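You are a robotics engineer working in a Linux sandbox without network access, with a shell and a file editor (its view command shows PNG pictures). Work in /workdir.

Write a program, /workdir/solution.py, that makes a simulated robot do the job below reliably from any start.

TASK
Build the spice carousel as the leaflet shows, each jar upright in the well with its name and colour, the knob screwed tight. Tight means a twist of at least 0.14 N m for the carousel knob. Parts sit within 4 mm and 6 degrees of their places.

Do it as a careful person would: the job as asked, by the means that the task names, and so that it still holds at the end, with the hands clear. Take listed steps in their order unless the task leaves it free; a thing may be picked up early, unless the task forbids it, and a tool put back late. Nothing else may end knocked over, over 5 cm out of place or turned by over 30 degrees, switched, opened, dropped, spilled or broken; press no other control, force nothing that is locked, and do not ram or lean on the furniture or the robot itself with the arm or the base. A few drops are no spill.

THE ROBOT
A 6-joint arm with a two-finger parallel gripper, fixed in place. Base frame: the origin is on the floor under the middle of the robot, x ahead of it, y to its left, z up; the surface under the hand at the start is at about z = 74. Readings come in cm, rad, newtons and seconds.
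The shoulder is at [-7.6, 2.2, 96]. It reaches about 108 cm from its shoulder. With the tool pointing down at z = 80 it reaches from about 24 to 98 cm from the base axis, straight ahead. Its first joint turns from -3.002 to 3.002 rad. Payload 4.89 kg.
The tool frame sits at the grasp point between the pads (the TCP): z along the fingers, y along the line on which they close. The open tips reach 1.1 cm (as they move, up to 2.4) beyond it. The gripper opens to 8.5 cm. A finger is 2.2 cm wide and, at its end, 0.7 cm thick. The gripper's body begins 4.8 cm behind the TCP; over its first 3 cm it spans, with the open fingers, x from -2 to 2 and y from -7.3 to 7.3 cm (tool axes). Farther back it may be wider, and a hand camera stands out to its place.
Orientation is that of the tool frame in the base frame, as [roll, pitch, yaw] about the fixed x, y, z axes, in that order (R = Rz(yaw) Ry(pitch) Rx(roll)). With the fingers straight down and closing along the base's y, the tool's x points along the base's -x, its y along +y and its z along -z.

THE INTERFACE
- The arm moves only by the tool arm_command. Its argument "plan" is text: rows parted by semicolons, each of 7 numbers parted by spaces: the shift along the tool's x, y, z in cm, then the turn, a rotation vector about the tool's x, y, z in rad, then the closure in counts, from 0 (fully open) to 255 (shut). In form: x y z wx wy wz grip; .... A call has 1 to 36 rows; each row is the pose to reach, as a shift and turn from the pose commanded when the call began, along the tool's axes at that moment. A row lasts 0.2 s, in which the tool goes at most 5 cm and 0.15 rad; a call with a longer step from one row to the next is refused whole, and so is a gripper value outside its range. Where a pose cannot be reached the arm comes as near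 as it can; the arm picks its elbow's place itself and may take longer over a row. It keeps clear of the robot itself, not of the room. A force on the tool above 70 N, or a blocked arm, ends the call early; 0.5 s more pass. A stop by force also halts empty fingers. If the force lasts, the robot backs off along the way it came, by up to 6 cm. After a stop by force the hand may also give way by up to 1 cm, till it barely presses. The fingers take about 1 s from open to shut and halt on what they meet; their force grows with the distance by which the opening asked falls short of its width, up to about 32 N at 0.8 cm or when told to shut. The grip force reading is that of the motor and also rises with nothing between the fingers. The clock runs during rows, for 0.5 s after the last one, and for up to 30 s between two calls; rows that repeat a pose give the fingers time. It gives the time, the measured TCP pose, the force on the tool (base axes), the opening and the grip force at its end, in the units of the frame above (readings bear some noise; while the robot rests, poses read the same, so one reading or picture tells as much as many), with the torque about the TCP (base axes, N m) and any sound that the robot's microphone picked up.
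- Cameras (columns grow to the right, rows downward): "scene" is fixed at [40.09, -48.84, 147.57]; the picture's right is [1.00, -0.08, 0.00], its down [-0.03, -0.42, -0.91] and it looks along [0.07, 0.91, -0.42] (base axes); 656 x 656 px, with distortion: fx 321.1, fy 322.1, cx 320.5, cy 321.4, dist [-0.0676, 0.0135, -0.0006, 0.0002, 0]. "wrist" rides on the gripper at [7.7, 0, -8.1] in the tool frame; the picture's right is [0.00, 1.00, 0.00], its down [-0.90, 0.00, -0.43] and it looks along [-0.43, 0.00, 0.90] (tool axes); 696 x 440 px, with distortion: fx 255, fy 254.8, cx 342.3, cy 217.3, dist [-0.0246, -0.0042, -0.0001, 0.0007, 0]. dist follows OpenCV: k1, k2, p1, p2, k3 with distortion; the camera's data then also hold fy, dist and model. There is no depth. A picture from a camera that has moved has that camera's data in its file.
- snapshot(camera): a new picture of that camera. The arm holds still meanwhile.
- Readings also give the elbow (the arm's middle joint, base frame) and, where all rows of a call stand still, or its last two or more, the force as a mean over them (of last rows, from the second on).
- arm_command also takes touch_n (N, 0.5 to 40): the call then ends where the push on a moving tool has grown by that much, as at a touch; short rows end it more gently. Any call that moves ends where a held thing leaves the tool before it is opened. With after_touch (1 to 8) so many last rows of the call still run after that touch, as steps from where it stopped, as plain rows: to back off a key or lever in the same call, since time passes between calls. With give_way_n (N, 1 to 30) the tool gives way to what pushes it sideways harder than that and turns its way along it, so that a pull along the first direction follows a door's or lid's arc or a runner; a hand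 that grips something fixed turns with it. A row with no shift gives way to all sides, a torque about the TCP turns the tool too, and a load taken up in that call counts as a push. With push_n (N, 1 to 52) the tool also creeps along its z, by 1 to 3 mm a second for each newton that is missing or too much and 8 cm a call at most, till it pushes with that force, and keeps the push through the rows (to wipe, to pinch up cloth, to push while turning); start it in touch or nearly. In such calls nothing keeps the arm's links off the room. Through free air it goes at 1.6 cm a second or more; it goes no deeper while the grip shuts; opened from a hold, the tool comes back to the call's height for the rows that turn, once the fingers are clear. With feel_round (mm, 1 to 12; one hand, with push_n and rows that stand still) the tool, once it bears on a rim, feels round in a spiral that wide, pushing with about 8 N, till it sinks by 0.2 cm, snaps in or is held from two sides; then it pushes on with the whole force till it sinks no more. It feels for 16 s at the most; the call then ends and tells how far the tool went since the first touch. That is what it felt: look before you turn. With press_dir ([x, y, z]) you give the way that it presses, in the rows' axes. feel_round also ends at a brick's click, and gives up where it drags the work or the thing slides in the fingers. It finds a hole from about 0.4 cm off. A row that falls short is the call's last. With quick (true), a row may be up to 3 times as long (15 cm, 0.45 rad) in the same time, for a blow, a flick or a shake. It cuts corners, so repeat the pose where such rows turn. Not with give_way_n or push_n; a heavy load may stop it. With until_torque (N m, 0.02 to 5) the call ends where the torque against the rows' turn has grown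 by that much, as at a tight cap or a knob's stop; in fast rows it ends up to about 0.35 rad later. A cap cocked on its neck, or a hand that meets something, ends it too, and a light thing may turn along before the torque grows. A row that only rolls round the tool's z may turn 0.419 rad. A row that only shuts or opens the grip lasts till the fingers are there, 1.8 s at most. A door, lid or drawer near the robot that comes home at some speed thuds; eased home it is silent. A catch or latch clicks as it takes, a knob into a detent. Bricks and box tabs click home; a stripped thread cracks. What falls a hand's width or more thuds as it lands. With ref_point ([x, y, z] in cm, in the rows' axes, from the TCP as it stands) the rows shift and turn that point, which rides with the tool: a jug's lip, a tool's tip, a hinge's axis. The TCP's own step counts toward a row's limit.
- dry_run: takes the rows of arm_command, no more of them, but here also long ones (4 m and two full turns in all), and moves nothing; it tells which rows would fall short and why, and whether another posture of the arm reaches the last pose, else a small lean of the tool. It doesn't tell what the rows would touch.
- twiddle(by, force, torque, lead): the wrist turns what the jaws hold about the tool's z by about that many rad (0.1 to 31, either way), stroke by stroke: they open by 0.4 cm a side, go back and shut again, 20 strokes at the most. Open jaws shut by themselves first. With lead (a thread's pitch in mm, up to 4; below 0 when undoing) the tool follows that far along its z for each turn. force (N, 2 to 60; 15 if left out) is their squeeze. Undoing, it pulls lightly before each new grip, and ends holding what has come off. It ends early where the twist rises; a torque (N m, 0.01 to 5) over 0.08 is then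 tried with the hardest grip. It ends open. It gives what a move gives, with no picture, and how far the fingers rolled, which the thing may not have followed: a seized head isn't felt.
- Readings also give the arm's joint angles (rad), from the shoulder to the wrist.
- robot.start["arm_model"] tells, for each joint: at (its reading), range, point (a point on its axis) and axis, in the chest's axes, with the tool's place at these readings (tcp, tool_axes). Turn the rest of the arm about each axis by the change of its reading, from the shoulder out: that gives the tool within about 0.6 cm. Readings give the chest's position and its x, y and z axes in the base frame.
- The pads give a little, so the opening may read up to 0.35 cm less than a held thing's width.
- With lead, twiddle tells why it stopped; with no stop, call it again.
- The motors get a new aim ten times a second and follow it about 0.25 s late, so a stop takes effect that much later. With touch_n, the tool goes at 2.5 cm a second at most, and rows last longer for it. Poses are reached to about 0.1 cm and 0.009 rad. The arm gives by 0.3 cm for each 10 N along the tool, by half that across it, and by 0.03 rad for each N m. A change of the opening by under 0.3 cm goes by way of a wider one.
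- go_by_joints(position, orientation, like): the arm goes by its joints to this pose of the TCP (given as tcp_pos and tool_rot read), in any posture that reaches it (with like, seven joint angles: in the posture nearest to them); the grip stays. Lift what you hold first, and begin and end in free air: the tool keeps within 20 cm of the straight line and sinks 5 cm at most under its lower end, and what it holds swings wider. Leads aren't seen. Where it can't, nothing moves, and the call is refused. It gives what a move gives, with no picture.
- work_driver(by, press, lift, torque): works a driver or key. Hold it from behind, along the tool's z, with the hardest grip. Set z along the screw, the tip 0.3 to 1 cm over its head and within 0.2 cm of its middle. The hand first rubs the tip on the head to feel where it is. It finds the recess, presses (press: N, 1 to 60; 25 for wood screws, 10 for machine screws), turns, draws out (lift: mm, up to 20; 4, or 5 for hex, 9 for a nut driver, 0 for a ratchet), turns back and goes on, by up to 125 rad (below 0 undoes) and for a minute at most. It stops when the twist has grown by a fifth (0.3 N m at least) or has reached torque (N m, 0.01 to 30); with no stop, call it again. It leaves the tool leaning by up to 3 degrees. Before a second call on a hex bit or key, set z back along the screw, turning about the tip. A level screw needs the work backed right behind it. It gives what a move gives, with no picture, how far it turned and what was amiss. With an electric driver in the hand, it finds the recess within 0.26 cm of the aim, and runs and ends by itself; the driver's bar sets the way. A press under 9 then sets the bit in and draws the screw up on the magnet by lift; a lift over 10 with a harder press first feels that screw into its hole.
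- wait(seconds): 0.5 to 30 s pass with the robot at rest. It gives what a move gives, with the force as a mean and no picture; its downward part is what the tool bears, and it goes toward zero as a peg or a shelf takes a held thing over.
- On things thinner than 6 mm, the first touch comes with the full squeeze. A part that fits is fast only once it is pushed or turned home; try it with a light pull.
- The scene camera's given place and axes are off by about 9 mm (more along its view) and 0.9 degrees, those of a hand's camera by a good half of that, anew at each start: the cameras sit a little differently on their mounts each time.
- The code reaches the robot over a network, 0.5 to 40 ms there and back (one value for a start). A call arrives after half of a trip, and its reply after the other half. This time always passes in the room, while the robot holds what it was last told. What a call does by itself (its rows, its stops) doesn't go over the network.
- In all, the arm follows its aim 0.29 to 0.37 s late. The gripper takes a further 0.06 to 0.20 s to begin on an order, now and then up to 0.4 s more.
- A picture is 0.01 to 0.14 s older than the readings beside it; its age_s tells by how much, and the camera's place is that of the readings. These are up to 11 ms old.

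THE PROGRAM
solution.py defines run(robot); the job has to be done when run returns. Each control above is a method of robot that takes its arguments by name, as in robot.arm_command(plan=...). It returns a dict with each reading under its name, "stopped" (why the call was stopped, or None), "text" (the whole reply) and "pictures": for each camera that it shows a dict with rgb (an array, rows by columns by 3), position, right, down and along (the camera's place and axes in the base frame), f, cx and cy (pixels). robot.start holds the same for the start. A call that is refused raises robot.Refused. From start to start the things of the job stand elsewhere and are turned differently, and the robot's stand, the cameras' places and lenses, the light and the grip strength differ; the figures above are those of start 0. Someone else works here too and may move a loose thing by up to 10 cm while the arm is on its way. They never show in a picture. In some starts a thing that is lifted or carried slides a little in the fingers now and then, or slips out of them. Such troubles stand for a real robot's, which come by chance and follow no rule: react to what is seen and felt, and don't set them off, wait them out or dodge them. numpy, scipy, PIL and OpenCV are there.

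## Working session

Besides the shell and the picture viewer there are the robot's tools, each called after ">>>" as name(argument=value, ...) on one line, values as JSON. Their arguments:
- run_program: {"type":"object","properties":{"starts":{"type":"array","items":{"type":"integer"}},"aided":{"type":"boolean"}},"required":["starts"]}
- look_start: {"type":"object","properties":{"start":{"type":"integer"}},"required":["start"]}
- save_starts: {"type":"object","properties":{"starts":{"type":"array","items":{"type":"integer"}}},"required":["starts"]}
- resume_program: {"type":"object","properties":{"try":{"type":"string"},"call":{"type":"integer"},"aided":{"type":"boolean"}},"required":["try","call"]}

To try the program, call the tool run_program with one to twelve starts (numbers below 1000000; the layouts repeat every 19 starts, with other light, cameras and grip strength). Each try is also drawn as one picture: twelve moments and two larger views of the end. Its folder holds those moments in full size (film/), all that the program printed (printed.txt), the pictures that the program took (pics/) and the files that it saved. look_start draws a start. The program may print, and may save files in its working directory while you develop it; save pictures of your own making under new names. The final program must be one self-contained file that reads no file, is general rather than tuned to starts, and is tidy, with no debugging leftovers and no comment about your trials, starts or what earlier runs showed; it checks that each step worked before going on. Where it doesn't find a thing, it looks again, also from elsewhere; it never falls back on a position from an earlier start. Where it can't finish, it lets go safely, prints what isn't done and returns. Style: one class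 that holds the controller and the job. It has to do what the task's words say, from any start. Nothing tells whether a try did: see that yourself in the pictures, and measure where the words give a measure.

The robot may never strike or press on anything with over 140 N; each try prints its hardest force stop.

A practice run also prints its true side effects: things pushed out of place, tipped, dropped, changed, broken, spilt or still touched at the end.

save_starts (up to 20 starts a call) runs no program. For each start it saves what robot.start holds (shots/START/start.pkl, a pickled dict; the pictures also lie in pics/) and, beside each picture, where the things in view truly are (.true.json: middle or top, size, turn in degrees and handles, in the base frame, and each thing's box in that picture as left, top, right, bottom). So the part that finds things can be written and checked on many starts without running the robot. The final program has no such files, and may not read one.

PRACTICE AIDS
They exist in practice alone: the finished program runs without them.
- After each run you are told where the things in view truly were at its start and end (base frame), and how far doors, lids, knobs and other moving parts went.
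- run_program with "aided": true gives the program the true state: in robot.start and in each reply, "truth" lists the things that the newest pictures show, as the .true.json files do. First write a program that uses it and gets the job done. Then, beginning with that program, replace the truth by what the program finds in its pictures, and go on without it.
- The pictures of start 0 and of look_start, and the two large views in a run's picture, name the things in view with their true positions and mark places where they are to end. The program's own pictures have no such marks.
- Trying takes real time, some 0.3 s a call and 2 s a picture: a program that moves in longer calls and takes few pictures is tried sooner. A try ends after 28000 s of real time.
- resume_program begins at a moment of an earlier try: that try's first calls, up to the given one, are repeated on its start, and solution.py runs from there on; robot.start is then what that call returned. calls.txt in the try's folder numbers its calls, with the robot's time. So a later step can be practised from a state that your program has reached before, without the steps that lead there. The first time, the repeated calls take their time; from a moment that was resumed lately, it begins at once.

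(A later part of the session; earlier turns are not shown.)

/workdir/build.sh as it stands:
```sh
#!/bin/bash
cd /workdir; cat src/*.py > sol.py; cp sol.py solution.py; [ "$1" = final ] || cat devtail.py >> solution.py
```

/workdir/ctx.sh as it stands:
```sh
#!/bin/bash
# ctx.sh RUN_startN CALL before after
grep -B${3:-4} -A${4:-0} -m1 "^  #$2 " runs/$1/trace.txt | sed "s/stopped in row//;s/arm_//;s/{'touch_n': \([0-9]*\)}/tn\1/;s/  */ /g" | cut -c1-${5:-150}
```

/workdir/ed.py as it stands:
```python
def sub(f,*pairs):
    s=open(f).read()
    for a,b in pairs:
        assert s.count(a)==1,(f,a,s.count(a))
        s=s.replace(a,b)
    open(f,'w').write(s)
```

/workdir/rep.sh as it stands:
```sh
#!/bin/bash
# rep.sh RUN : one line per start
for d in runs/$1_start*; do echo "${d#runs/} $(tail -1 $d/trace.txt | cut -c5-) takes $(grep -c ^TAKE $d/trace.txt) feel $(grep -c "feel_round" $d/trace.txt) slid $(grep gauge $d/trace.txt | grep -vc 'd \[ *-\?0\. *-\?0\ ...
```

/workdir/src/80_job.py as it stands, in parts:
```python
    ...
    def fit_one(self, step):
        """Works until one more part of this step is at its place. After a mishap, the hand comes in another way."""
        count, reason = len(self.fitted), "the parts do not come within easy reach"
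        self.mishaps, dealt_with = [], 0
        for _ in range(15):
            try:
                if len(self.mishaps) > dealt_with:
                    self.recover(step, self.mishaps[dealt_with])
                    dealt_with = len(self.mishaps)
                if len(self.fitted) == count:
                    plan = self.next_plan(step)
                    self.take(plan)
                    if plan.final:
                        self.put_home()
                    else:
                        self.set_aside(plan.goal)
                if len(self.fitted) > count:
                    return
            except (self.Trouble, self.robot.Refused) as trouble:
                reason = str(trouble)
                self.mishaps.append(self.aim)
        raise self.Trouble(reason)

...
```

>>> run_program(starts=[100,101,102,103,104,105,106,107])

```text
start 100: the program ran to its end; ended at 1247 s after 556 calls; force stops 0; side effects: none; picture: runs/022_start100/film.png
truly, at the start (base frame, cm): carousel foot middle [46.0, 52.0, 85.3], turned 0.0 degrees; brass bearing middle [57.1, 39.5, 76.0], turned 2.0 degrees; spacer tube middle [49.2, 40.9, 78.8], turned -152.0 degrees; thyme jar middle [67.6, 38.0, 78.9], turned 7.0 degrees; sage jar middle [45.1, 34.4, 78.9], turned 11.0 degrees; mint jar middle [75.9, 61.1, 78.9], turned -69.0 degrees; rosemary jar middle [57.5, 32.9, 78.9], turned -82.0 degrees; garlic jar middle [82.5, 57.2, 77.2], turned -84.0 degrees; pepper jar middle [63.4, 45.6, 78.9], turned -166.0 degrees; walnut tier middle [27.0, 38.2, 77.4], turned 97.0 degrees; paprika jar middle [60.5, 53.4, 78.9], turned 7.0 degrees; cumin jar middle [84.1, 68.5, 76.0], turned 98.0 degrees; turmeric jar middle [77.4, 42.6, 78.9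], turned 124.0 degrees; cloves jar middle [53.2, 63.1, 78.9], turned -31.0 degrees; sumac jar middle [78.9, 32.5, 78.9], turned -57.0 degrees; juniper jar middle [64.5, 62.2, 78.9], turned 87.0 degrees
truly, at the end (base frame, cm): carousel foot middle [46.0, 52.0, 85.3], turned 0.0 degrees; spacer tube middle [46.0, 51.9, 86.2], turned -141.0 degrees; mint jar middle [41.2, 54.9, 82.5], turned -140.0 degrees; rosemary jar middle [41.1, 49.2, 82.5], turned -144.0 degrees; garlic jar middle [45.9, 46.4, 82.5], turned 12.0 degrees; pepper jar middle [50.9, 49.0, 82.5], turned -178.0 degrees; walnut tier middle [46.0, 52.0, 80.6], turned -1.0 degrees; paprika jar middle [51.0, 54.8, 93.7], turned 37.0 degrees; cumin jar middle [46.0, 57.6, 93.7], turned -85.0 degrees; turmeric jar middle [41.1, 54.7, 93.7], turned 64.0 degrees; cloves jar middle [41.0, 49.1, 93.7], turned 29.0 degrees; sumac jar middle [45.9, 46.3, 93.7], turned -18.0 degrees; juniper jar middle [50.8, 49.1, 93.7], turned 56.0 degrees; bamboo tier middle [46.0, 52.0, 91.8], turned 0.0 degrees; carousel knob middle [46.0, 52.0, 97.3], turned 113.0 degrees; large beech board middle [46.0, 49.5, 74.7], turned 0.0 degrees
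The carousel is built and its knob is tight.

start 101: the program ran to its end; ended at 1148 s after 515 calls; force stops 0; side effects: none; picture: runs/022_start101/film.png
truly, at the start (base frame, cm): carousel foot middle [70.4, 18.3, 85.3], turned -98.0 degrees; brass bearing middle [84.8, 16.2, 75.5], turned 3.0 degrees; spacer tube middle [45.4, 4.5, 78.8], turned 91.0 degrees; thyme jar middle [57.4, -1.5, 78.9], turned 72.0 degrees; sage jar middle [82.6, 25.3, 78.9], turned -49.0 degrees; mint jar middle [60.1, -13.2, 78.9], turned 122.0 degrees; rosemary jar middle [48.0, 20.1, 78.9], turned 64.0 degrees; garlic jar middle [76.9, -3.3, 78.9], turned -5.0 degrees; pepper jar middle [71.6, -17.5, 77.2], turned -172.0 degrees; walnut tier middle [54.8, 42.5, 77.4], turned -90.0 degrees; paprika jar middle [49.2, -5.6, 78.9], turned -55.0 degrees; cumin jar middle [59.0, 4.3, 78.9], turned 178.0 degrees; turmeric jar middle [88.2, -16.0, 76.0], turned 128.0 degrees; cloves jar middle [83.2, -4.0, 78.9], turned 42.0 degrees; sumac jar middle [56.5, 11.9, 78.9], turned -87.0 degrees; juniper jar middle [83.1, 8.0, 78.9], turned -108.0 degrees
truly, at the end (base frame, cm): carousel foot middle [70.4, 18.3, 85.3], turned -98.0 degrees; mint jar middle [73.1, 23.3, 82.5], turned 134.0 degrees; rosemary jar middle [67.4, 23.2, 82.5], turned 5.0 degrees; garlic jar middle [64.8, 18.1, 82.5], turned -66.0 degrees; walnut tier middle [70.4, 18.3, 80.6], turned -89.0 degrees; paprika jar middle [73.3, 13.3, 93.7], turned 123.0 degrees; cumin jar middle [76.0, 18.3, 93.7], turned -142.0 degrees; turmeric jar middle [73.2, 23.1, 93.7], turned 109.0 degrees; cloves jar middle [67.6, 23.3, 93.7], turned -28.0 degrees; sumac jar middle [64.7, 18.3, 93.7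], turned -167.0 degrees; juniper jar middle [67.5, 13.4, 93.7], turned 162.0 degrees; bamboo tier middle [70.4, 18.3, 91.8], turned -90.0 degrees; carousel knob middle [70.4, 18.3, 97.3], turned -52.0 degrees; large beech board middle [64.5, 19.0, 74.7], turned -90.0 degrees; spice carousel leaflet middle [101.0, 7.9, 87.3], turned -81.0 degrees
The carousel is built and its knob is tight.

start 102: the program ran to its end; ended at 1057 s after 467 calls; force stops 0; side effects: none; picture: runs/022_start102/film.png
truly, at the start (base frame, cm): carousel foot middle [42.0, 59.3, 85.3], turned -85.0 degrees; brass bearing middle [35.3, 29.1, 75.4], turned 148.0 degrees; spacer tube middle [55.1, 31.4, 78.8], turned -149.0 degrees; thyme jar middle [74.1, 67.3, 78.9], turned -33.0 degrees; sage jar middle [81.4, 39.2, 78.1], turned 93.0 degrees; mint jar middle [54.2, 60.2, 78.9], turned 166.0 degrees; rosemary jar middle [50.2, 44.6, 78.9], turned -18.0 degrees; garlic jar middle [60.5, 61.1, 78.9], turned 0.0 degrees; pepper jar middle [66.7, 52.3, 78.9], turned 0.0 degrees; walnut tier middle [22.5, 39.8, 77.4], turned 0.0 degrees; paprika jar middle [36.6, 37.0, 78.9], turned 83.0 degrees; cumin jar middle [53.5, 66.6, 78.9], turned -178.0 degrees; turmeric jar middle [73.0, 34.3, 78.9], turned -17.0 degrees; cloves jar middle [57.3, 45.0, 78.9], turned -47.0 degrees; sumac jar middle [73.7, 42.3, 78.9], turned 82.0 degrees; juniper jar middle [66.9, 35.8, 78.9], turned -168.0 degrees
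truly, at the end (base frame, cm): mint jar middle [37.0, 62.1, 82.5], turned -154.0 degrees; rosemary jar middle [37.0, 56.6, 82.5], turned 41.0 degrees; garlic jar middle [41.8, 53.7, 82.5], turned -61.0 degrees; walnut tier middle [42.0, 59.3, 80.6], turned -1.0 degrees; paprika jar middle [46.9, 62.1, 93.7], turned 70.0 degrees; cumin jar middle [42.2, 65.0, 93.7], turned 109.0 degrees; turmeric jar middle [37.2, 62.4, 93.7], turned 111.0 degrees; cloves jar middle [36.9, 56.7, 93.7], turned -118.0 degrees; sumac jar middle [41.8, 53.7, 93.7], turned 131.0 degrees; juniper jar middle [46.8, 56.4, 93.7], turned 107.0 degrees; bamboo tier middle [42.0, 59.4, 91.8], turned -2.0 degrees; carousel knob middle [42.0, 59.3, 97.3], turned -170.0 degrees; large beech board middle [46.0, 49.5, 74.7], turned 0.0 degrees; short oak bar middle [23.0, 72.0, 75.1], turned 0.0 degrees; spice carousel leaflet middle [59.5, 88.0, 87.3], turned 9.0 degrees
The carousel is built and its knob is tight.

start 103: the program ran to its end; ended at 840 s after 407 calls; force stops 0; side effects: none; picture: runs/022_start103/film.png
truly, at the start (base frame, cm): carousel foot middle [46.0, 57.0, 85.3], turned 0.0 degrees; brass bearing middle [65.2, 37.1, 76.0], turned -62.0 degrees; spacer tube middle [54.5, 69.2, 78.8], turned 2.0 degrees; thyme jar middle [73.1, 50.0, 78.9], turned 2.0 degrees; sage jar middle [44.5, 43.9, 78.9], turned 180.0 degrees; mint jar middle [75.8, 36.6, 78.9], turned 53.0 degrees; rosemary jar middle [55.6, 46.0, 78.9], turned 110.0 degrees; garlic jar middle [34.3, 62.7, 78.9], turned 93.0 degrees; pepper jar middle [44.1, 70.9, 78.9], turned 40.0 degrees; walnut tier middle [22.5, 44.8, 77.4], turned 0.0 degrees; paprika jar middle [57.5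, 55.6, 78.9], turned -110.0 degrees; cumin jar middle [68.1, 56.7, 78.9], turned -32.0 degrees; turmeric jar middle [68.3, 70.9, 78.9], turned -45.0 degrees; cloves jar middle [75.5, 62.7, 78.9], turned 168.0 degrees; sumac jar middle [59.6, 37.4, 78.9], turned -178.0 degrees; juniper jar middle [36.0, 70.2, 78.9], turned -132.0 degrees
truly, at the end (base frame, cm): carousel foot middle [46.1, 57.0, 85.3], turned 0.0 degrees; spacer tube middle [46.0, 57.0, 86.2], turned 2.0 degrees; thyme jar middle [50.9, 60.0, 82.5], turned 104.0 degrees; sage jar middle [46.0, 62.8, 82.5], turned -149.0 degrees; mint jar middle [41.1, 59.7, 82.5], turned -25.0 degrees; rosemary jar middle [41.3, 54.1, 82.5], turned 121.0 degrees; garlic jar middle [46.2, 51.4, 82.5], turned 124.0 degrees; pepper jar middle [51.2, 54.4, 82.5], turned 12.0 degrees; walnut tier middle [46.1, 57.0, 80.6], turned 2.0 degrees; paprika jar middle [51.0, 59.7, 93.7], turned -101.0 degrees; cumin jar middle [46.1, 62.8, 93.7], turned -74.0 degrees; turmeric jar middle [41.2, 59.8, 93.7], turned -135.0 degrees; cloves jar middle [41.1, 54.2, 93.7], turned -113.0 degrees; sumac jar middle [45.9, 51.2, 93.7], turned -118.0 degrees; juniper jar middle [50.9, 54.1, 93.7], turned 147.0 degrees; bamboo tier middle [46.0, 57.0, 91.8], turned -1.0 degrees
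The carousel is built and its knob is tight.

start 104: the program ran to its end; ended at 889 s after 432 calls; force stops 0; side effects: none; picture: runs/022_start104/film.png
truly, at the start (base frame, cm): carousel foot middle [51.8, -36.3, 85.3], turned -90.0 degrees; brass bearing middle [40.6, -29.2, 76.0], turned -60.0 degrees; spacer tube middle [54.5, -46.5, 78.8], turned 130.0 degrees; thyme jar middle [40.1, -43.0, 78.9], turned -128.0 degrees; sage jar middle [61.6, -58.0, 78.9], turned -89.0 degrees; mint jar middle [65.8, -66.6, 78.9], turned -67.0 degrees; rosemary jar middle [62.9, -32.9, 78.9], turned -85.0 degrees; garlic jar middle [65.4, -25.0, 78.9], turned 173.0 degrees; pepper jar middle [31.1, -66.8, 78.9], turned -29.0 degrees; walnut tier middle [39.8, -12.7, 77.4], turned -90.0 degrees; paprika jar middle [31.9, -46.9, 78.9], turned 4.0 degrees; cumin jar middle [66.2, -44.5, 78.9], turned -145.0 degrees; turmeric jar middle [46.8, -66.5, 78.9], turned 50.0 degrees; cloves jar middle [31.6, -60.4, 78.9], turned -78.0 degrees; sumac jar middle [38.2, -50.8, 78.9], turned 133.0 degrees; juniper jar middle [67.6, -59.3, 78.9], turned 167.0 degrees
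truly, at the end (base frame, cm): thyme jar middle [54.6, -41.3, 82.5], turned -109.0 degrees; rosemary jar middle [49.0, -31.4, 82.5], turned -53.0 degrees; garlic jar middle [46.2, -36.2, 82.5], turned -157.0 degrees; pepper jar middle [48.9, -41.1, 82.5], turned 93.0 degrees; walnut tier middle [51.8, -36.3, 80.6], turned -91.0 degrees; paprika jar middle [54.5, -41.2, 93.7], turned 2.0 degrees; cumin jar middle [57.6, -36.5, 93.7], turned 153.0 degrees; turmeric jar middle [54.9, -31.4, 93.7], turned 156.0 degrees; cloves jar middle [49.2, -31.3, 93.7], turned 23.0 degrees; sumac jar middle [46.2, -36.1, 93.7], turned -8.0 degrees; juniper jar middle [48.8, -41.1, 93.7], turned 124.0 degrees; bamboo tier middle [51.8, -36.2, 91.8], turned -92.0 degrees; carousel knob middle [51.8, -36.3, 97.3], turned 161.0 degrees; large beech board middle [49.3, -36.3, 74.7], turned -90.0 degrees
The carousel is built and its knob is tight.

start 105: the program ran to its end; ended at 939 s after 436 calls; force stops 0; side effects: none; picture: runs/022_start105/film.png
truly, at the start (base frame, cm): carousel foot middle [46.4, 48.2, 85.3], turned -70.0 degrees; brass bearing middle [41.1, 32.3, 76.0], turned -70.0 degrees; spacer tube middle [39.8, 62.9, 78.8], turned -35.0 degrees; thyme jar middle [76.4, 38.6, 78.9], turned 150.0 degrees; sage jar middle [72.4, 29.4, 78.9], turned -99.0 degrees; mint jar middle [68.1, 56.0, 78.9], turned -3.0 degrees; rosemary jar middle [66.7, 62.7, 78.9], turned 82.0 degrees; garlic jar middle [74.0, 62.9, 78.9], turned -20.0 degrees; pepper jar middle [66.6, 27.3, 78.9], turned 175.0 degrees; walnut tier middle [27.5, 34.8, 77.4], turned 0.0 degrees; paprika jar middle [60.9, 48.9, 78.9], turned 28.0 degrees; cumin jar middle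 [61.4, 55.6, 78.9], turned 90.0 degrees; turmeric jar middle [82.1, 28.6, 78.9], turned -2.0 degrees; cloves jar middle [57.3, 27.9, 78.9], turned -115.0 degrees; sumac jar middle [83.6, 42.1, 78.9], turned -62.0 degrees; juniper jar middle [83.3, 56.7, 77.3], turned -87.0 degrees
truly, at the end (base frame, cm): paprika jar middle [51.5, 50.9, 93.7], turned 26.0 degrees; cumin jar middle [46.6, 53.7, 93.7], turned 169.0 degrees; turmeric jar middle [41.6, 51.0, 93.7], turned 139.0 degrees; cloves jar middle [41.5, 45.2, 93.7], turned -15.0 degrees; sumac jar middle [46.5, 42.4, 93.7], turned -11.0 degrees; juniper jar middle [51.4, 45.3, 93.7], turned 115.0 degrees; bamboo tier middle [46.5, 48.1, 91.8], turned -1.0 degrees; carousel knob middle [46.5, 48.2, 97.3], turned 10.0 degrees; large beech board middle [51.0, 44.5, 74.7], turned 0.0 degrees
The carousel is built and its knob is tight.

start 106: the program ran to its end; ended at 1183 s after 533 calls; force stops 0; side effects: none; picture: runs/022_start106/film.png
truly, at the start (base frame, cm): carousel foot middle [69.5, -35.1, 85.3], turned 180.0 degrees; brass bearing middle [42.6, -25.2, 76.0], turned 114.0 degrees; spacer tube middle [64.3, -48.5, 78.8], turned -44.0 degrees; thyme jar middle [41.0, -74.9, 76.0], turned -10.0 degrees; sage jar middle [55.5, -28.9, 78.9], turned -25.0 degrees; mint jar middle [55.7, -64.7, 78.9], turned -97.0 degrees; rosemary jar middle [67.2, -56.9, 78.9], turned 172.0 degrees; garlic jar middle [78.2, -56.3, 78.9], turned 78.0 degrees; pepper jar middle [55.7, -50.5, 78.9], turned -97.0 degrees; walnut tier middle [49.8, -12.5, 77.4], turned -90.0 degrees; paprika jar middle [52.7, -57.1, 78.9], turned 51.0 degrees; cumin jar middle [80.8, -68.6, 76.0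], turned -179.0 degrees; turmeric jar middle [48.9, -48.2, 78.9], turned 121.0 degrees; cloves jar middle [72.4, -46.7, 78.9], turned -30.0 degrees; sumac jar middle [51.0, -40.0, 78.9], turned 69.0 degrees; juniper jar middle [72.0, -68.0, 77.3], turned 0.0 degrees
truly, at the end (base frame, cm): thyme jar middle [72.5, -39.9, 82.5], turned -146.0 degrees; garlic jar middle [63.9, -35.1, 82.5], turned 168.0 degrees; pepper jar middle [66.7, -40.1, 82.5], turned -177.0 degrees; walnut tier middle [69.5, -35.1, 80.6], turned -89.0 degrees; paprika jar middle [72.3, -40.1, 93.7], turned 81.0 degrees; cumin jar middle [75.3, -35.1, 93.7], turned -36.0 degrees; turmeric jar middle [72.4, -30.2, 93.7], turned 140.0 degrees; cloves jar middle [66.7, -30.2, 93.7], turned -140.0 degrees; sumac jar middle [63.8, -35.1, 93.7], turned -2.0 degrees; juniper jar middle [66.6, -40.1, 93.7], turned 93.0 degrees; bamboo tier middle [69.5, -35.1, 91.8], turned -90.0 degrees; carousel knob middle [69.5, -35.1, 97.3], turned 111.0 degrees; large beech board middle [59.5, -36.0, 74.7], turned -90.0 degrees; spice carousel leaflet middle [95.2, -49.1, 87.3], turned -99.0 degrees; short oak bar middle [82.0, -13.0, 75.1], turned -90.0 degrees
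The carousel is built and its knob is tight.

start 107: the program ran to its end; ended at 928 s after 433 calls; force stops 0; side effects: none; picture: runs/022_start107/film.png
truly, at the start (base frame, cm): carousel foot middle [49.8, 48.1, 85.3], turned 3.0 degrees; brass bearing middle [58.3, 23.8, 75.4], turned -59.0 degrees; spacer tube middle [40.6, 36.0, 78.8], turned 172.0 degrees; thyme jar middle [67.1, 36.4, 78.9], turned 3.0 degrees; sage jar middle [59.7, 34.2, 78.9], turned -75.0 degrees; mint jar middle [78.4, 39.5, 78.9], turned 7.0 degrees; rosemary jar middle [44.3, 26.3, 78.9], turned 8.0 degrees; garlic jar middle [43.2, 60.2, 78.9], turned -135.0 degrees; pepper jar middle [71.7, 42.4, 78.9], turned -105.0 degrees; walnut tier middle [22.5, 34.8, 77.4], turned 0.0 degrees; paprika jar middle [55.6, 63.6, 78.9], turned 90.0 degrees; cumin jar middle [72.9, 62.1, 78.9], turned -86.0 degrees; turmeric jar middle [72.9, 25.7, 78.9], turned 140.0 degrees; cloves jar middle [78.8, 48.3, 78.9], turned -82.0 degrees; sumac jar middle [77.2, 32.5, 78.9], turned 74.0 degrees; juniper jar middle [66.4, 62.1, 78.9], turned -47.0 degrees
truly, at the end (base frame, cm): carousel foot middle [49.9, 48.1, 85.3], turned 3.0 degrees; spacer tube middle [49.9, 48.1, 86.2], turned -178.0 degrees; mint jar middle [45.1, 50.9, 82.5], turned -74.0 degrees; rosemary jar middle [44.9, 45.2, 82.5], turned 66.0 degrees; garlic jar middle [49.8, 42.2, 82.5], turned -56.0 degrees; pepper jar middle [54.8, 45.0, 82.5], turned -167.0 degrees; walnut tier middle [49.9, 48.0, 80.6], turned -1.0 degrees; paprika jar middle [54.7, 50.9, 93.7], turned 20.0 degrees; cumin jar middle [49.9, 53.6, 93.7], turned -136.0 degrees; turmeric jar middle [44.9, 50.8, 93.7],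 turned -100.0 degrees; cloves jar middle [44.8, 45.2, 93.7], turned 7.0 degrees; sumac jar middle [49.8, 42.2, 93.7], turned 124.0 degrees; juniper jar middle [54.7, 45.2, 93.7], turned -67.0 degrees; bamboo tier middle [49.8, 48.0, 91.8], turned 0.0 degrees; carousel knob middle [49.9, 48.1, 97.3], turned 51.0 degrees; large beech board middle [46.0, 44.5, 74.7], turned 0.0 degrees
The carousel is built and its knob is tight.
```

```bash
cd /workdir && ./rep.sh 022; ls runs/022_start100; cat runs/022_start100/printed.txt | tail -20 | cut -c1-400
```

```text
022_start100 real 1887 cpu 184 MB 384 takes 24 feel 0 slid 4
     paprika #363  the parts are not where they were
022_start101 real 1765 cpu 187 MB 390 takes 21 feel 0 slid 10
022_start102 real 1781 cpu 227 MB 393 takes 19 feel 1 slid 10
022_start103 real 1241 cpu 56 MB 353 takes 17 feel 0 slid 3
022_start104 real 1329 cpu 57 MB 346 takes 18 feel 2 slid 4
     bamboo #255  the bamboo tier is not in the hand
022_start105 real 1510 cpu 101 MB 365 takes 18 feel 0 slid 6
022_start106 real 1829 cpu 210 MB 388 takes 22 feel 0 slid 0
022_start107 real 1470 cpu 114 MB 388 takes 18 feel 0 slid 3
calls.txt
film
film.png
log.pkl
pics
printed.txt
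solution.py
trace.txt
The carousel is built and its knob is tight.
```

View /workdir/runs/022_start103/film.png

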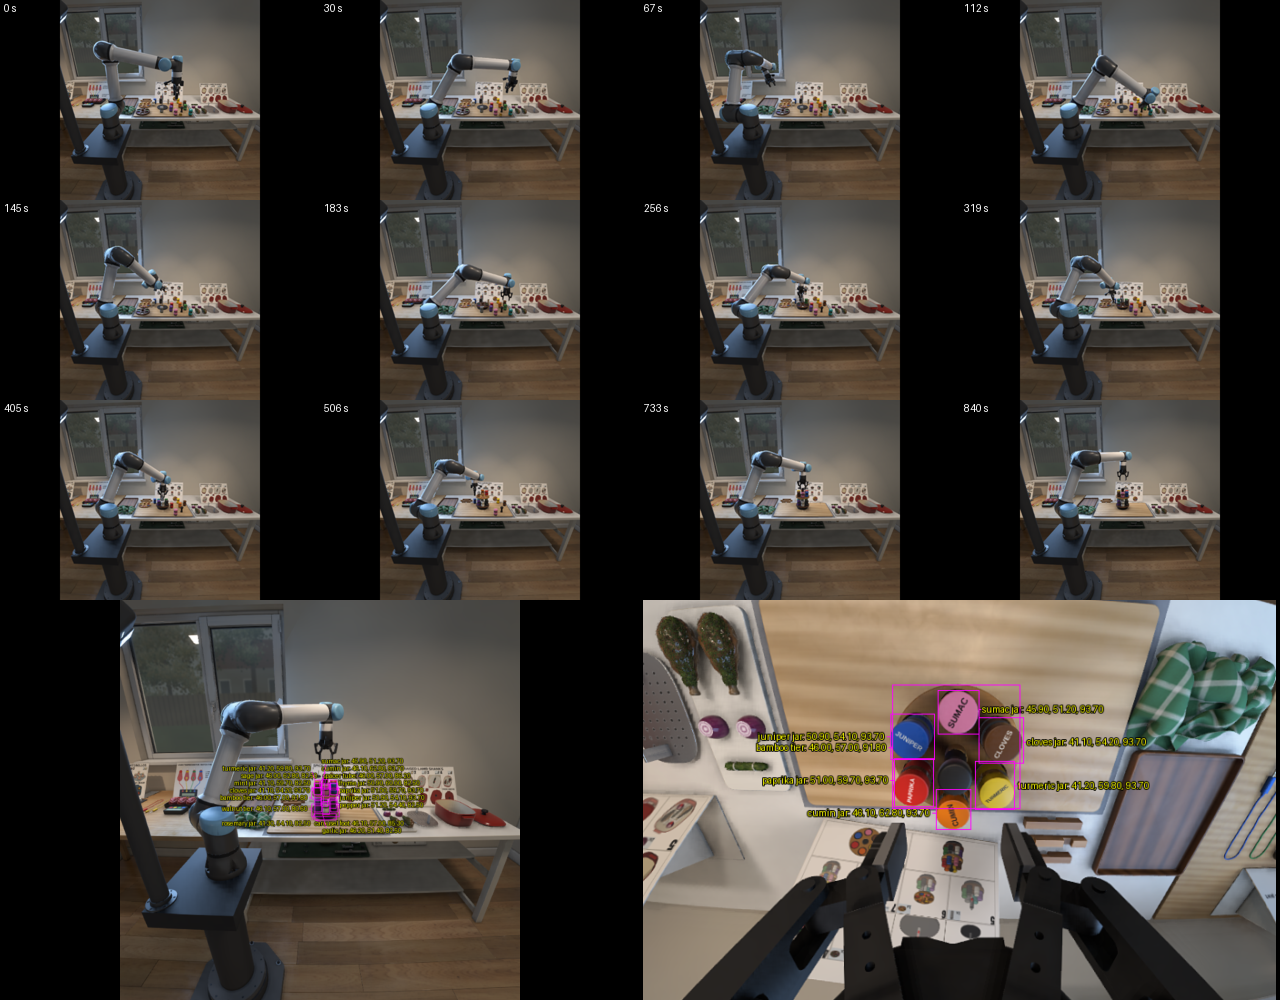

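```bash
cd /workdir && ./ctx.sh 022_start104 255 14 40 | cut -c1-190; echo; ./ctx.sh 022_start100 363 6 22 | cut -c1-190
```

```text
 follow True spacer a0.83 m0.52 at [ 51.87 -36.22 86.15] tilt 0.0
TAKE bamboo tier cost 0.2 lean 0 tilt 0 goal [ 51.92 -36.38 89.64] [0. 0. 1.] span 2.8
 #247 8 t 424.0 [59.38, -12.72, 88.37] F [-0.4, 0.8, -0.1] w 4.7 off [ 0.09 0.07 -0.05] 0.2
 #248 snap 80
 follow True bamboo tier a0.92 m0.76 at [ 59.26 -12.79 77.33] tilt 0.0 yaw -90.4
 follow True bamboo tier a0.92 m0.76 at [ 59.26 -12.79 77.34] tilt 0.0 yaw -90.4
 #249 6 tn6 t 426.8 [59.33, -12.87, 82.86] F [-0.3, -0.4, 0.7] w 4.7 off [ 0.07 -0.08 -0.05] 0.1
 #250 snap 81
 follow True bamboo tier a0.90 m0.67 at [ 59.25 -12.78 77.36] tilt 0.0 yaw -90.3
 follow True bamboo tier a0.92 m1.43 at [ 59.26 -12.79 77.37] tilt 0.0 yaw -90.4
 #251 8 tn4 t 429.1 [59.33, -12.77, 80.05] F [0.5, -0.4, 0.5] w 4.7 off [0.07 0.02 0.11] 0.1
 #252 4 t 431.1 [59.33, -12.76, 80.06] F [0.4, 0.8, 0.2] w 2.8 off [0.05 0.02 0.08] 0.2
 #253 6 tn12 t 432.9 [59.3, -12.76, 82.93] F [1.2, 0.7, -1.6] w 2.8 off [ 0. 0.02 -0.07] 0.0
 #254 4 t 434.2 [59.28, -12.86, 88.52] F [0.7, 0.7, -0.6] w 0.46 off [-0.02 -0.08 0. ] 0.0
 #255 snap 82
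TROUBLE the bamboo tier is not in the hand
 gauge bamboo tier a0.13 m0.46 at [ 59.33 -12.93 85.83] tilt 0.2 yaw -90.4 d [0. 0. 0.] [-0. -0. 0.]
 #256 4 t 436.7 [59.29, -12.86, 88.51] F [-0.2, 0.1, 0.5] w 3.6 off [-0. -0.06 -0.01] 0.1
 #257 1 tn15 t 437.5 [59.29, -12.86, 88.51] F [0.0, -0.8, -0.8] w 3.6 off [-0. -0.04 -0.01] 0.0
 #258 27 t 443.5 [58.49, -7.94, 104.36] F [0.0, 0.3, 0.1] w 3.6 off [-0.14 -0.01 -0.03] 0.1
 #259 snap 83
 #260 7 t 445.5 [63.73, -17.71, 104.05] F [-1.2, -1.7, 0.0] w 3.6 off [-0. 0. 0.05] 0.4
 #261 snap 84
 #262 6 t 447.3 [54.5, -11.71, 104.36] F [-0.5, -0.6, -0.7] w 3.6 off [-0.02 -0.06 -0.03] 0.3
 #263 snap 85
 #264 10 t 450.0 [56.55, -16.78, 104.39] F [-0.6, -0.3, 1.2] w 3.6 off [ 0.06 0.06 -0. ] 0.2
 #265 snap 86
 #266 9 t 452.4 [72.01, -8.05, 100.97] F [0.0, 0.7, -0.2] w 3.6 off [-0.1 -0.13 0.04] 0.3
 #267 snap 87
 follow False bamboo tier a0.07 m1.80 at [ 51.92 -36.38 91.74] tilt 0.0 yaw -90.4
FIND [('bamboo tier', 0.92, [59.7, -12.7, 77.3], 1.0)] missing []
 follow True bamboo tier a0.92 m4.11 at [ 59.72 -12.73 77.26] tilt 0.0 yaw -92.0
TAKE bamboo tier cost 0.2 lean 0 tilt 0 goal [ 51.92 -36.38 89.64] [0. 0. 1.] span 2.8
 #268 6 t 456.7 [59.62, -12.84, 88.57] F [-0.6, -0.5, 0.5] w 4.73 off [-0.1 -0.11 0.15] 0.2
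 #269 snap 88
 follow True bamboo tier a0.93 m0.76 at [ 59.76 -12.74 77.29] tilt 0.0 yaw -92.1
 follow True bamboo tier a0.93 m0.76 at [ 59.75 -12.73 77.31] tilt 0.0 yaw -92.0
 #270 6 tn6 t 459.5 [59.82, -12.7, 82.75] F [1.4, 0.3, -0.9] w 4.73 off [ 0.07 0.03 -0.14] 0.2
 #271 snap 89
 follow True bamboo tier a0.90 m0.69 at [ 59.81 -12.71 77.35] tilt 0.0 yaw -92.1
 follow True bamboo tier a0.92 m1.45 at [ 59.77 -12.71 77.35] tilt 0.0 yaw -92.1
 #272 8 tn4 t 461.8 [59.82, -12.72, 79.97] F [0.6, -1.1, 0.1] w 4.73 off [ 0.05 -0.01 0.04] 0.2
 #273 4 t 463.7 [59.82, -12.72, 79.97] F [0.5, -1.0, 0.2] w 2.75 off [ 0.04 -0.01 0.03] 0.1
 #274 6 tn12 t 465.5 [59.8, -12.68, 83.01] F [-0.2, -0.2, -1.5] w 2.75 off [0.01 0.04 0.06] 0.1
 #275 4 t 466.9 [59.93, -12.67, 88.58] F [0.5, 0.7, -2.3] w 2.75 off [0.14 0.05 0.04] 0.1
 #276 snap 90
 gauge bamboo tier a0.90 m0.57 at [ 59.87 -12.68 85.96] tilt 0.1 yaw -92.1 d [ 0. -0. 0.] [-0. 0. 0.]
 #277 18 t 471.3 [51.95, -36.41, 101.24] F [0.0, 0.6, -1.8] w 2.75 off [-0.02 -0.01 0.08] 0.2
 #278 1 tn6 t 472.1 [51.96, -36.39, 100.52] F [0.6, -0.4, -1.4] w 2.75 off [-0.02 0. 0.06] 0.2
 #279 snap 91
 gauge bamboo tier a0.87 m0.57 at [ 51.92 -36.41 97.92] tilt 0.2 yaw -90.6 d [-0. -0. 0.] [0. 0. 0.]
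 #280 1 tn6 t 473.1 [52.05, -36.38, 100.45] F [0.3, 0.5, -1.7] w 2.75 off [ 0.07 0.01 -0.01] 0.4
 #281 12 tn7 t 476.1 [51.94, -36.36, 94.73] F [0.8, 0.1, -2.2] w 2.75 off [-0.06 0.03 -0.03] 0.3
 #282 17 tn3 t 478.2 [51.96, -36.38, 94.37] F [-1.1, -1.5, -0.3] w 2.75 8: TOUCH off [-0.02 0. 0.61] 0.2
 #283 snap 92

TAKE paprika cost 0.2 lean 8 tilt 8 goal [51. 54.85 90.08] [0. 0. 1.] span 4.0
 #360 14 t 715.4 [60.51, 53.41, 89.74] F [-0.2, 0.6, 0.2] w 5.92 off [-0.07 0.01 -0.05] 0.2
 #361 snap 117
 follow True paprika a0.85 m0.50 at [60.53 53.31 78.94] tilt 0.0
 follow True paprika a0.85 m0.50 at [60.53 53.31 78.93] tilt 0.0
 #362 6 tn6 t 718.4 [60.56, 53.33, 84.37] F [1.2, -0.6, -0.8] w 5.92 off [-0. -0.02 0.09] 0.2
 #363 snap 118
 follow False paprika a0.04 m0.51 at [60.53 53.31 78.93] tilt 0.0
 follow False paprika a0.04 m0.51 at [60.53 53.31 78.93] tilt 0.0
TROUBLE the parts are not where they were
 #364 1 tn15 t 719.5 [60.55, 53.33, 84.36] F [-0.1, 0.8, 0.3] w 5.92 off [-0.01 -0.01 0.05] 0.2
 #365 17 t 723.7 [55.93, 55.4, 104.37] F [-0.1, 0.9, -0.3] w 5.92 off [-0.18 -0.01 -0.04] 0.1
 #366 snap 119
 #367 7 t 726.0 [66.92, 54.55, 103.98] F [-0.8, 0.3, -0.6] w 5.92 off [-0.16 0.02 -0.03] 0.3
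 #368 snap 120
 #369 6 t 728.0 [56.94, 49.95, 104.3] F [0.0, 0.2, -0.4] w 5.92 off [-0.08 0.01 -0.11] 0.2
 #370 snap 121
 #371 10 t 730.8 [62.53, 48.89, 104.46] F [-0.6, 0.4, 0.6] w 5.92 off [0.08 0.08 0.05] 0.2
 #372 snap 122
 #373 10 t 733.6 [47.22, 56.8, 100.93] F [0.2, -0.1, 0.0] w 5.92 off [-0.09 -0.13 -0. ] 0.3
 #374 snap 123
 follow False paprika a0.11 m1.56 at [51. 54.85 93.68] tilt 0.0
FIND [('paprika', 0.83, [63.8, 48.2, 78.8], 1.0)] missing []
 follow True bamboo tier a0.92 m2.69 at [46. 52.03 91.81] tilt 0.1 yaw 0.1
 follow False bamboo tier a0.23 m3.41 at [51.16 54.86 91.8 ] tilt 0.0 yaw 0.0
 follow False bamboo tier a0.22 m3.93 at [56.2 52.16 91.8 ] tilt 0.0 yaw 3.0
 follow True juniper a0.88 m2.66 at [64.54 62.16 78.95] tilt 0.0
 follow True turmeric a0.84 m1.69 at [77.39 42.55 78.96] tilt 0.0
 follow True cloves a0.81 m2.00 at [53.24 63.09 78.96] tilt 0.0
```

```bash
cd /workdir && python - <<'E'
from ed import sub
sub('src/80_job.py',('''                reason = str(trouble)
                self.mishaps.append(self.aim)''','''                reason = str(trouble)
                print(f"Setback: {reason}.")
                self.mishaps.append(self.aim)'''))
E
./build.sh; rm -rf src_b022; cp -r src src_b022
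```

```text
(no output)
```

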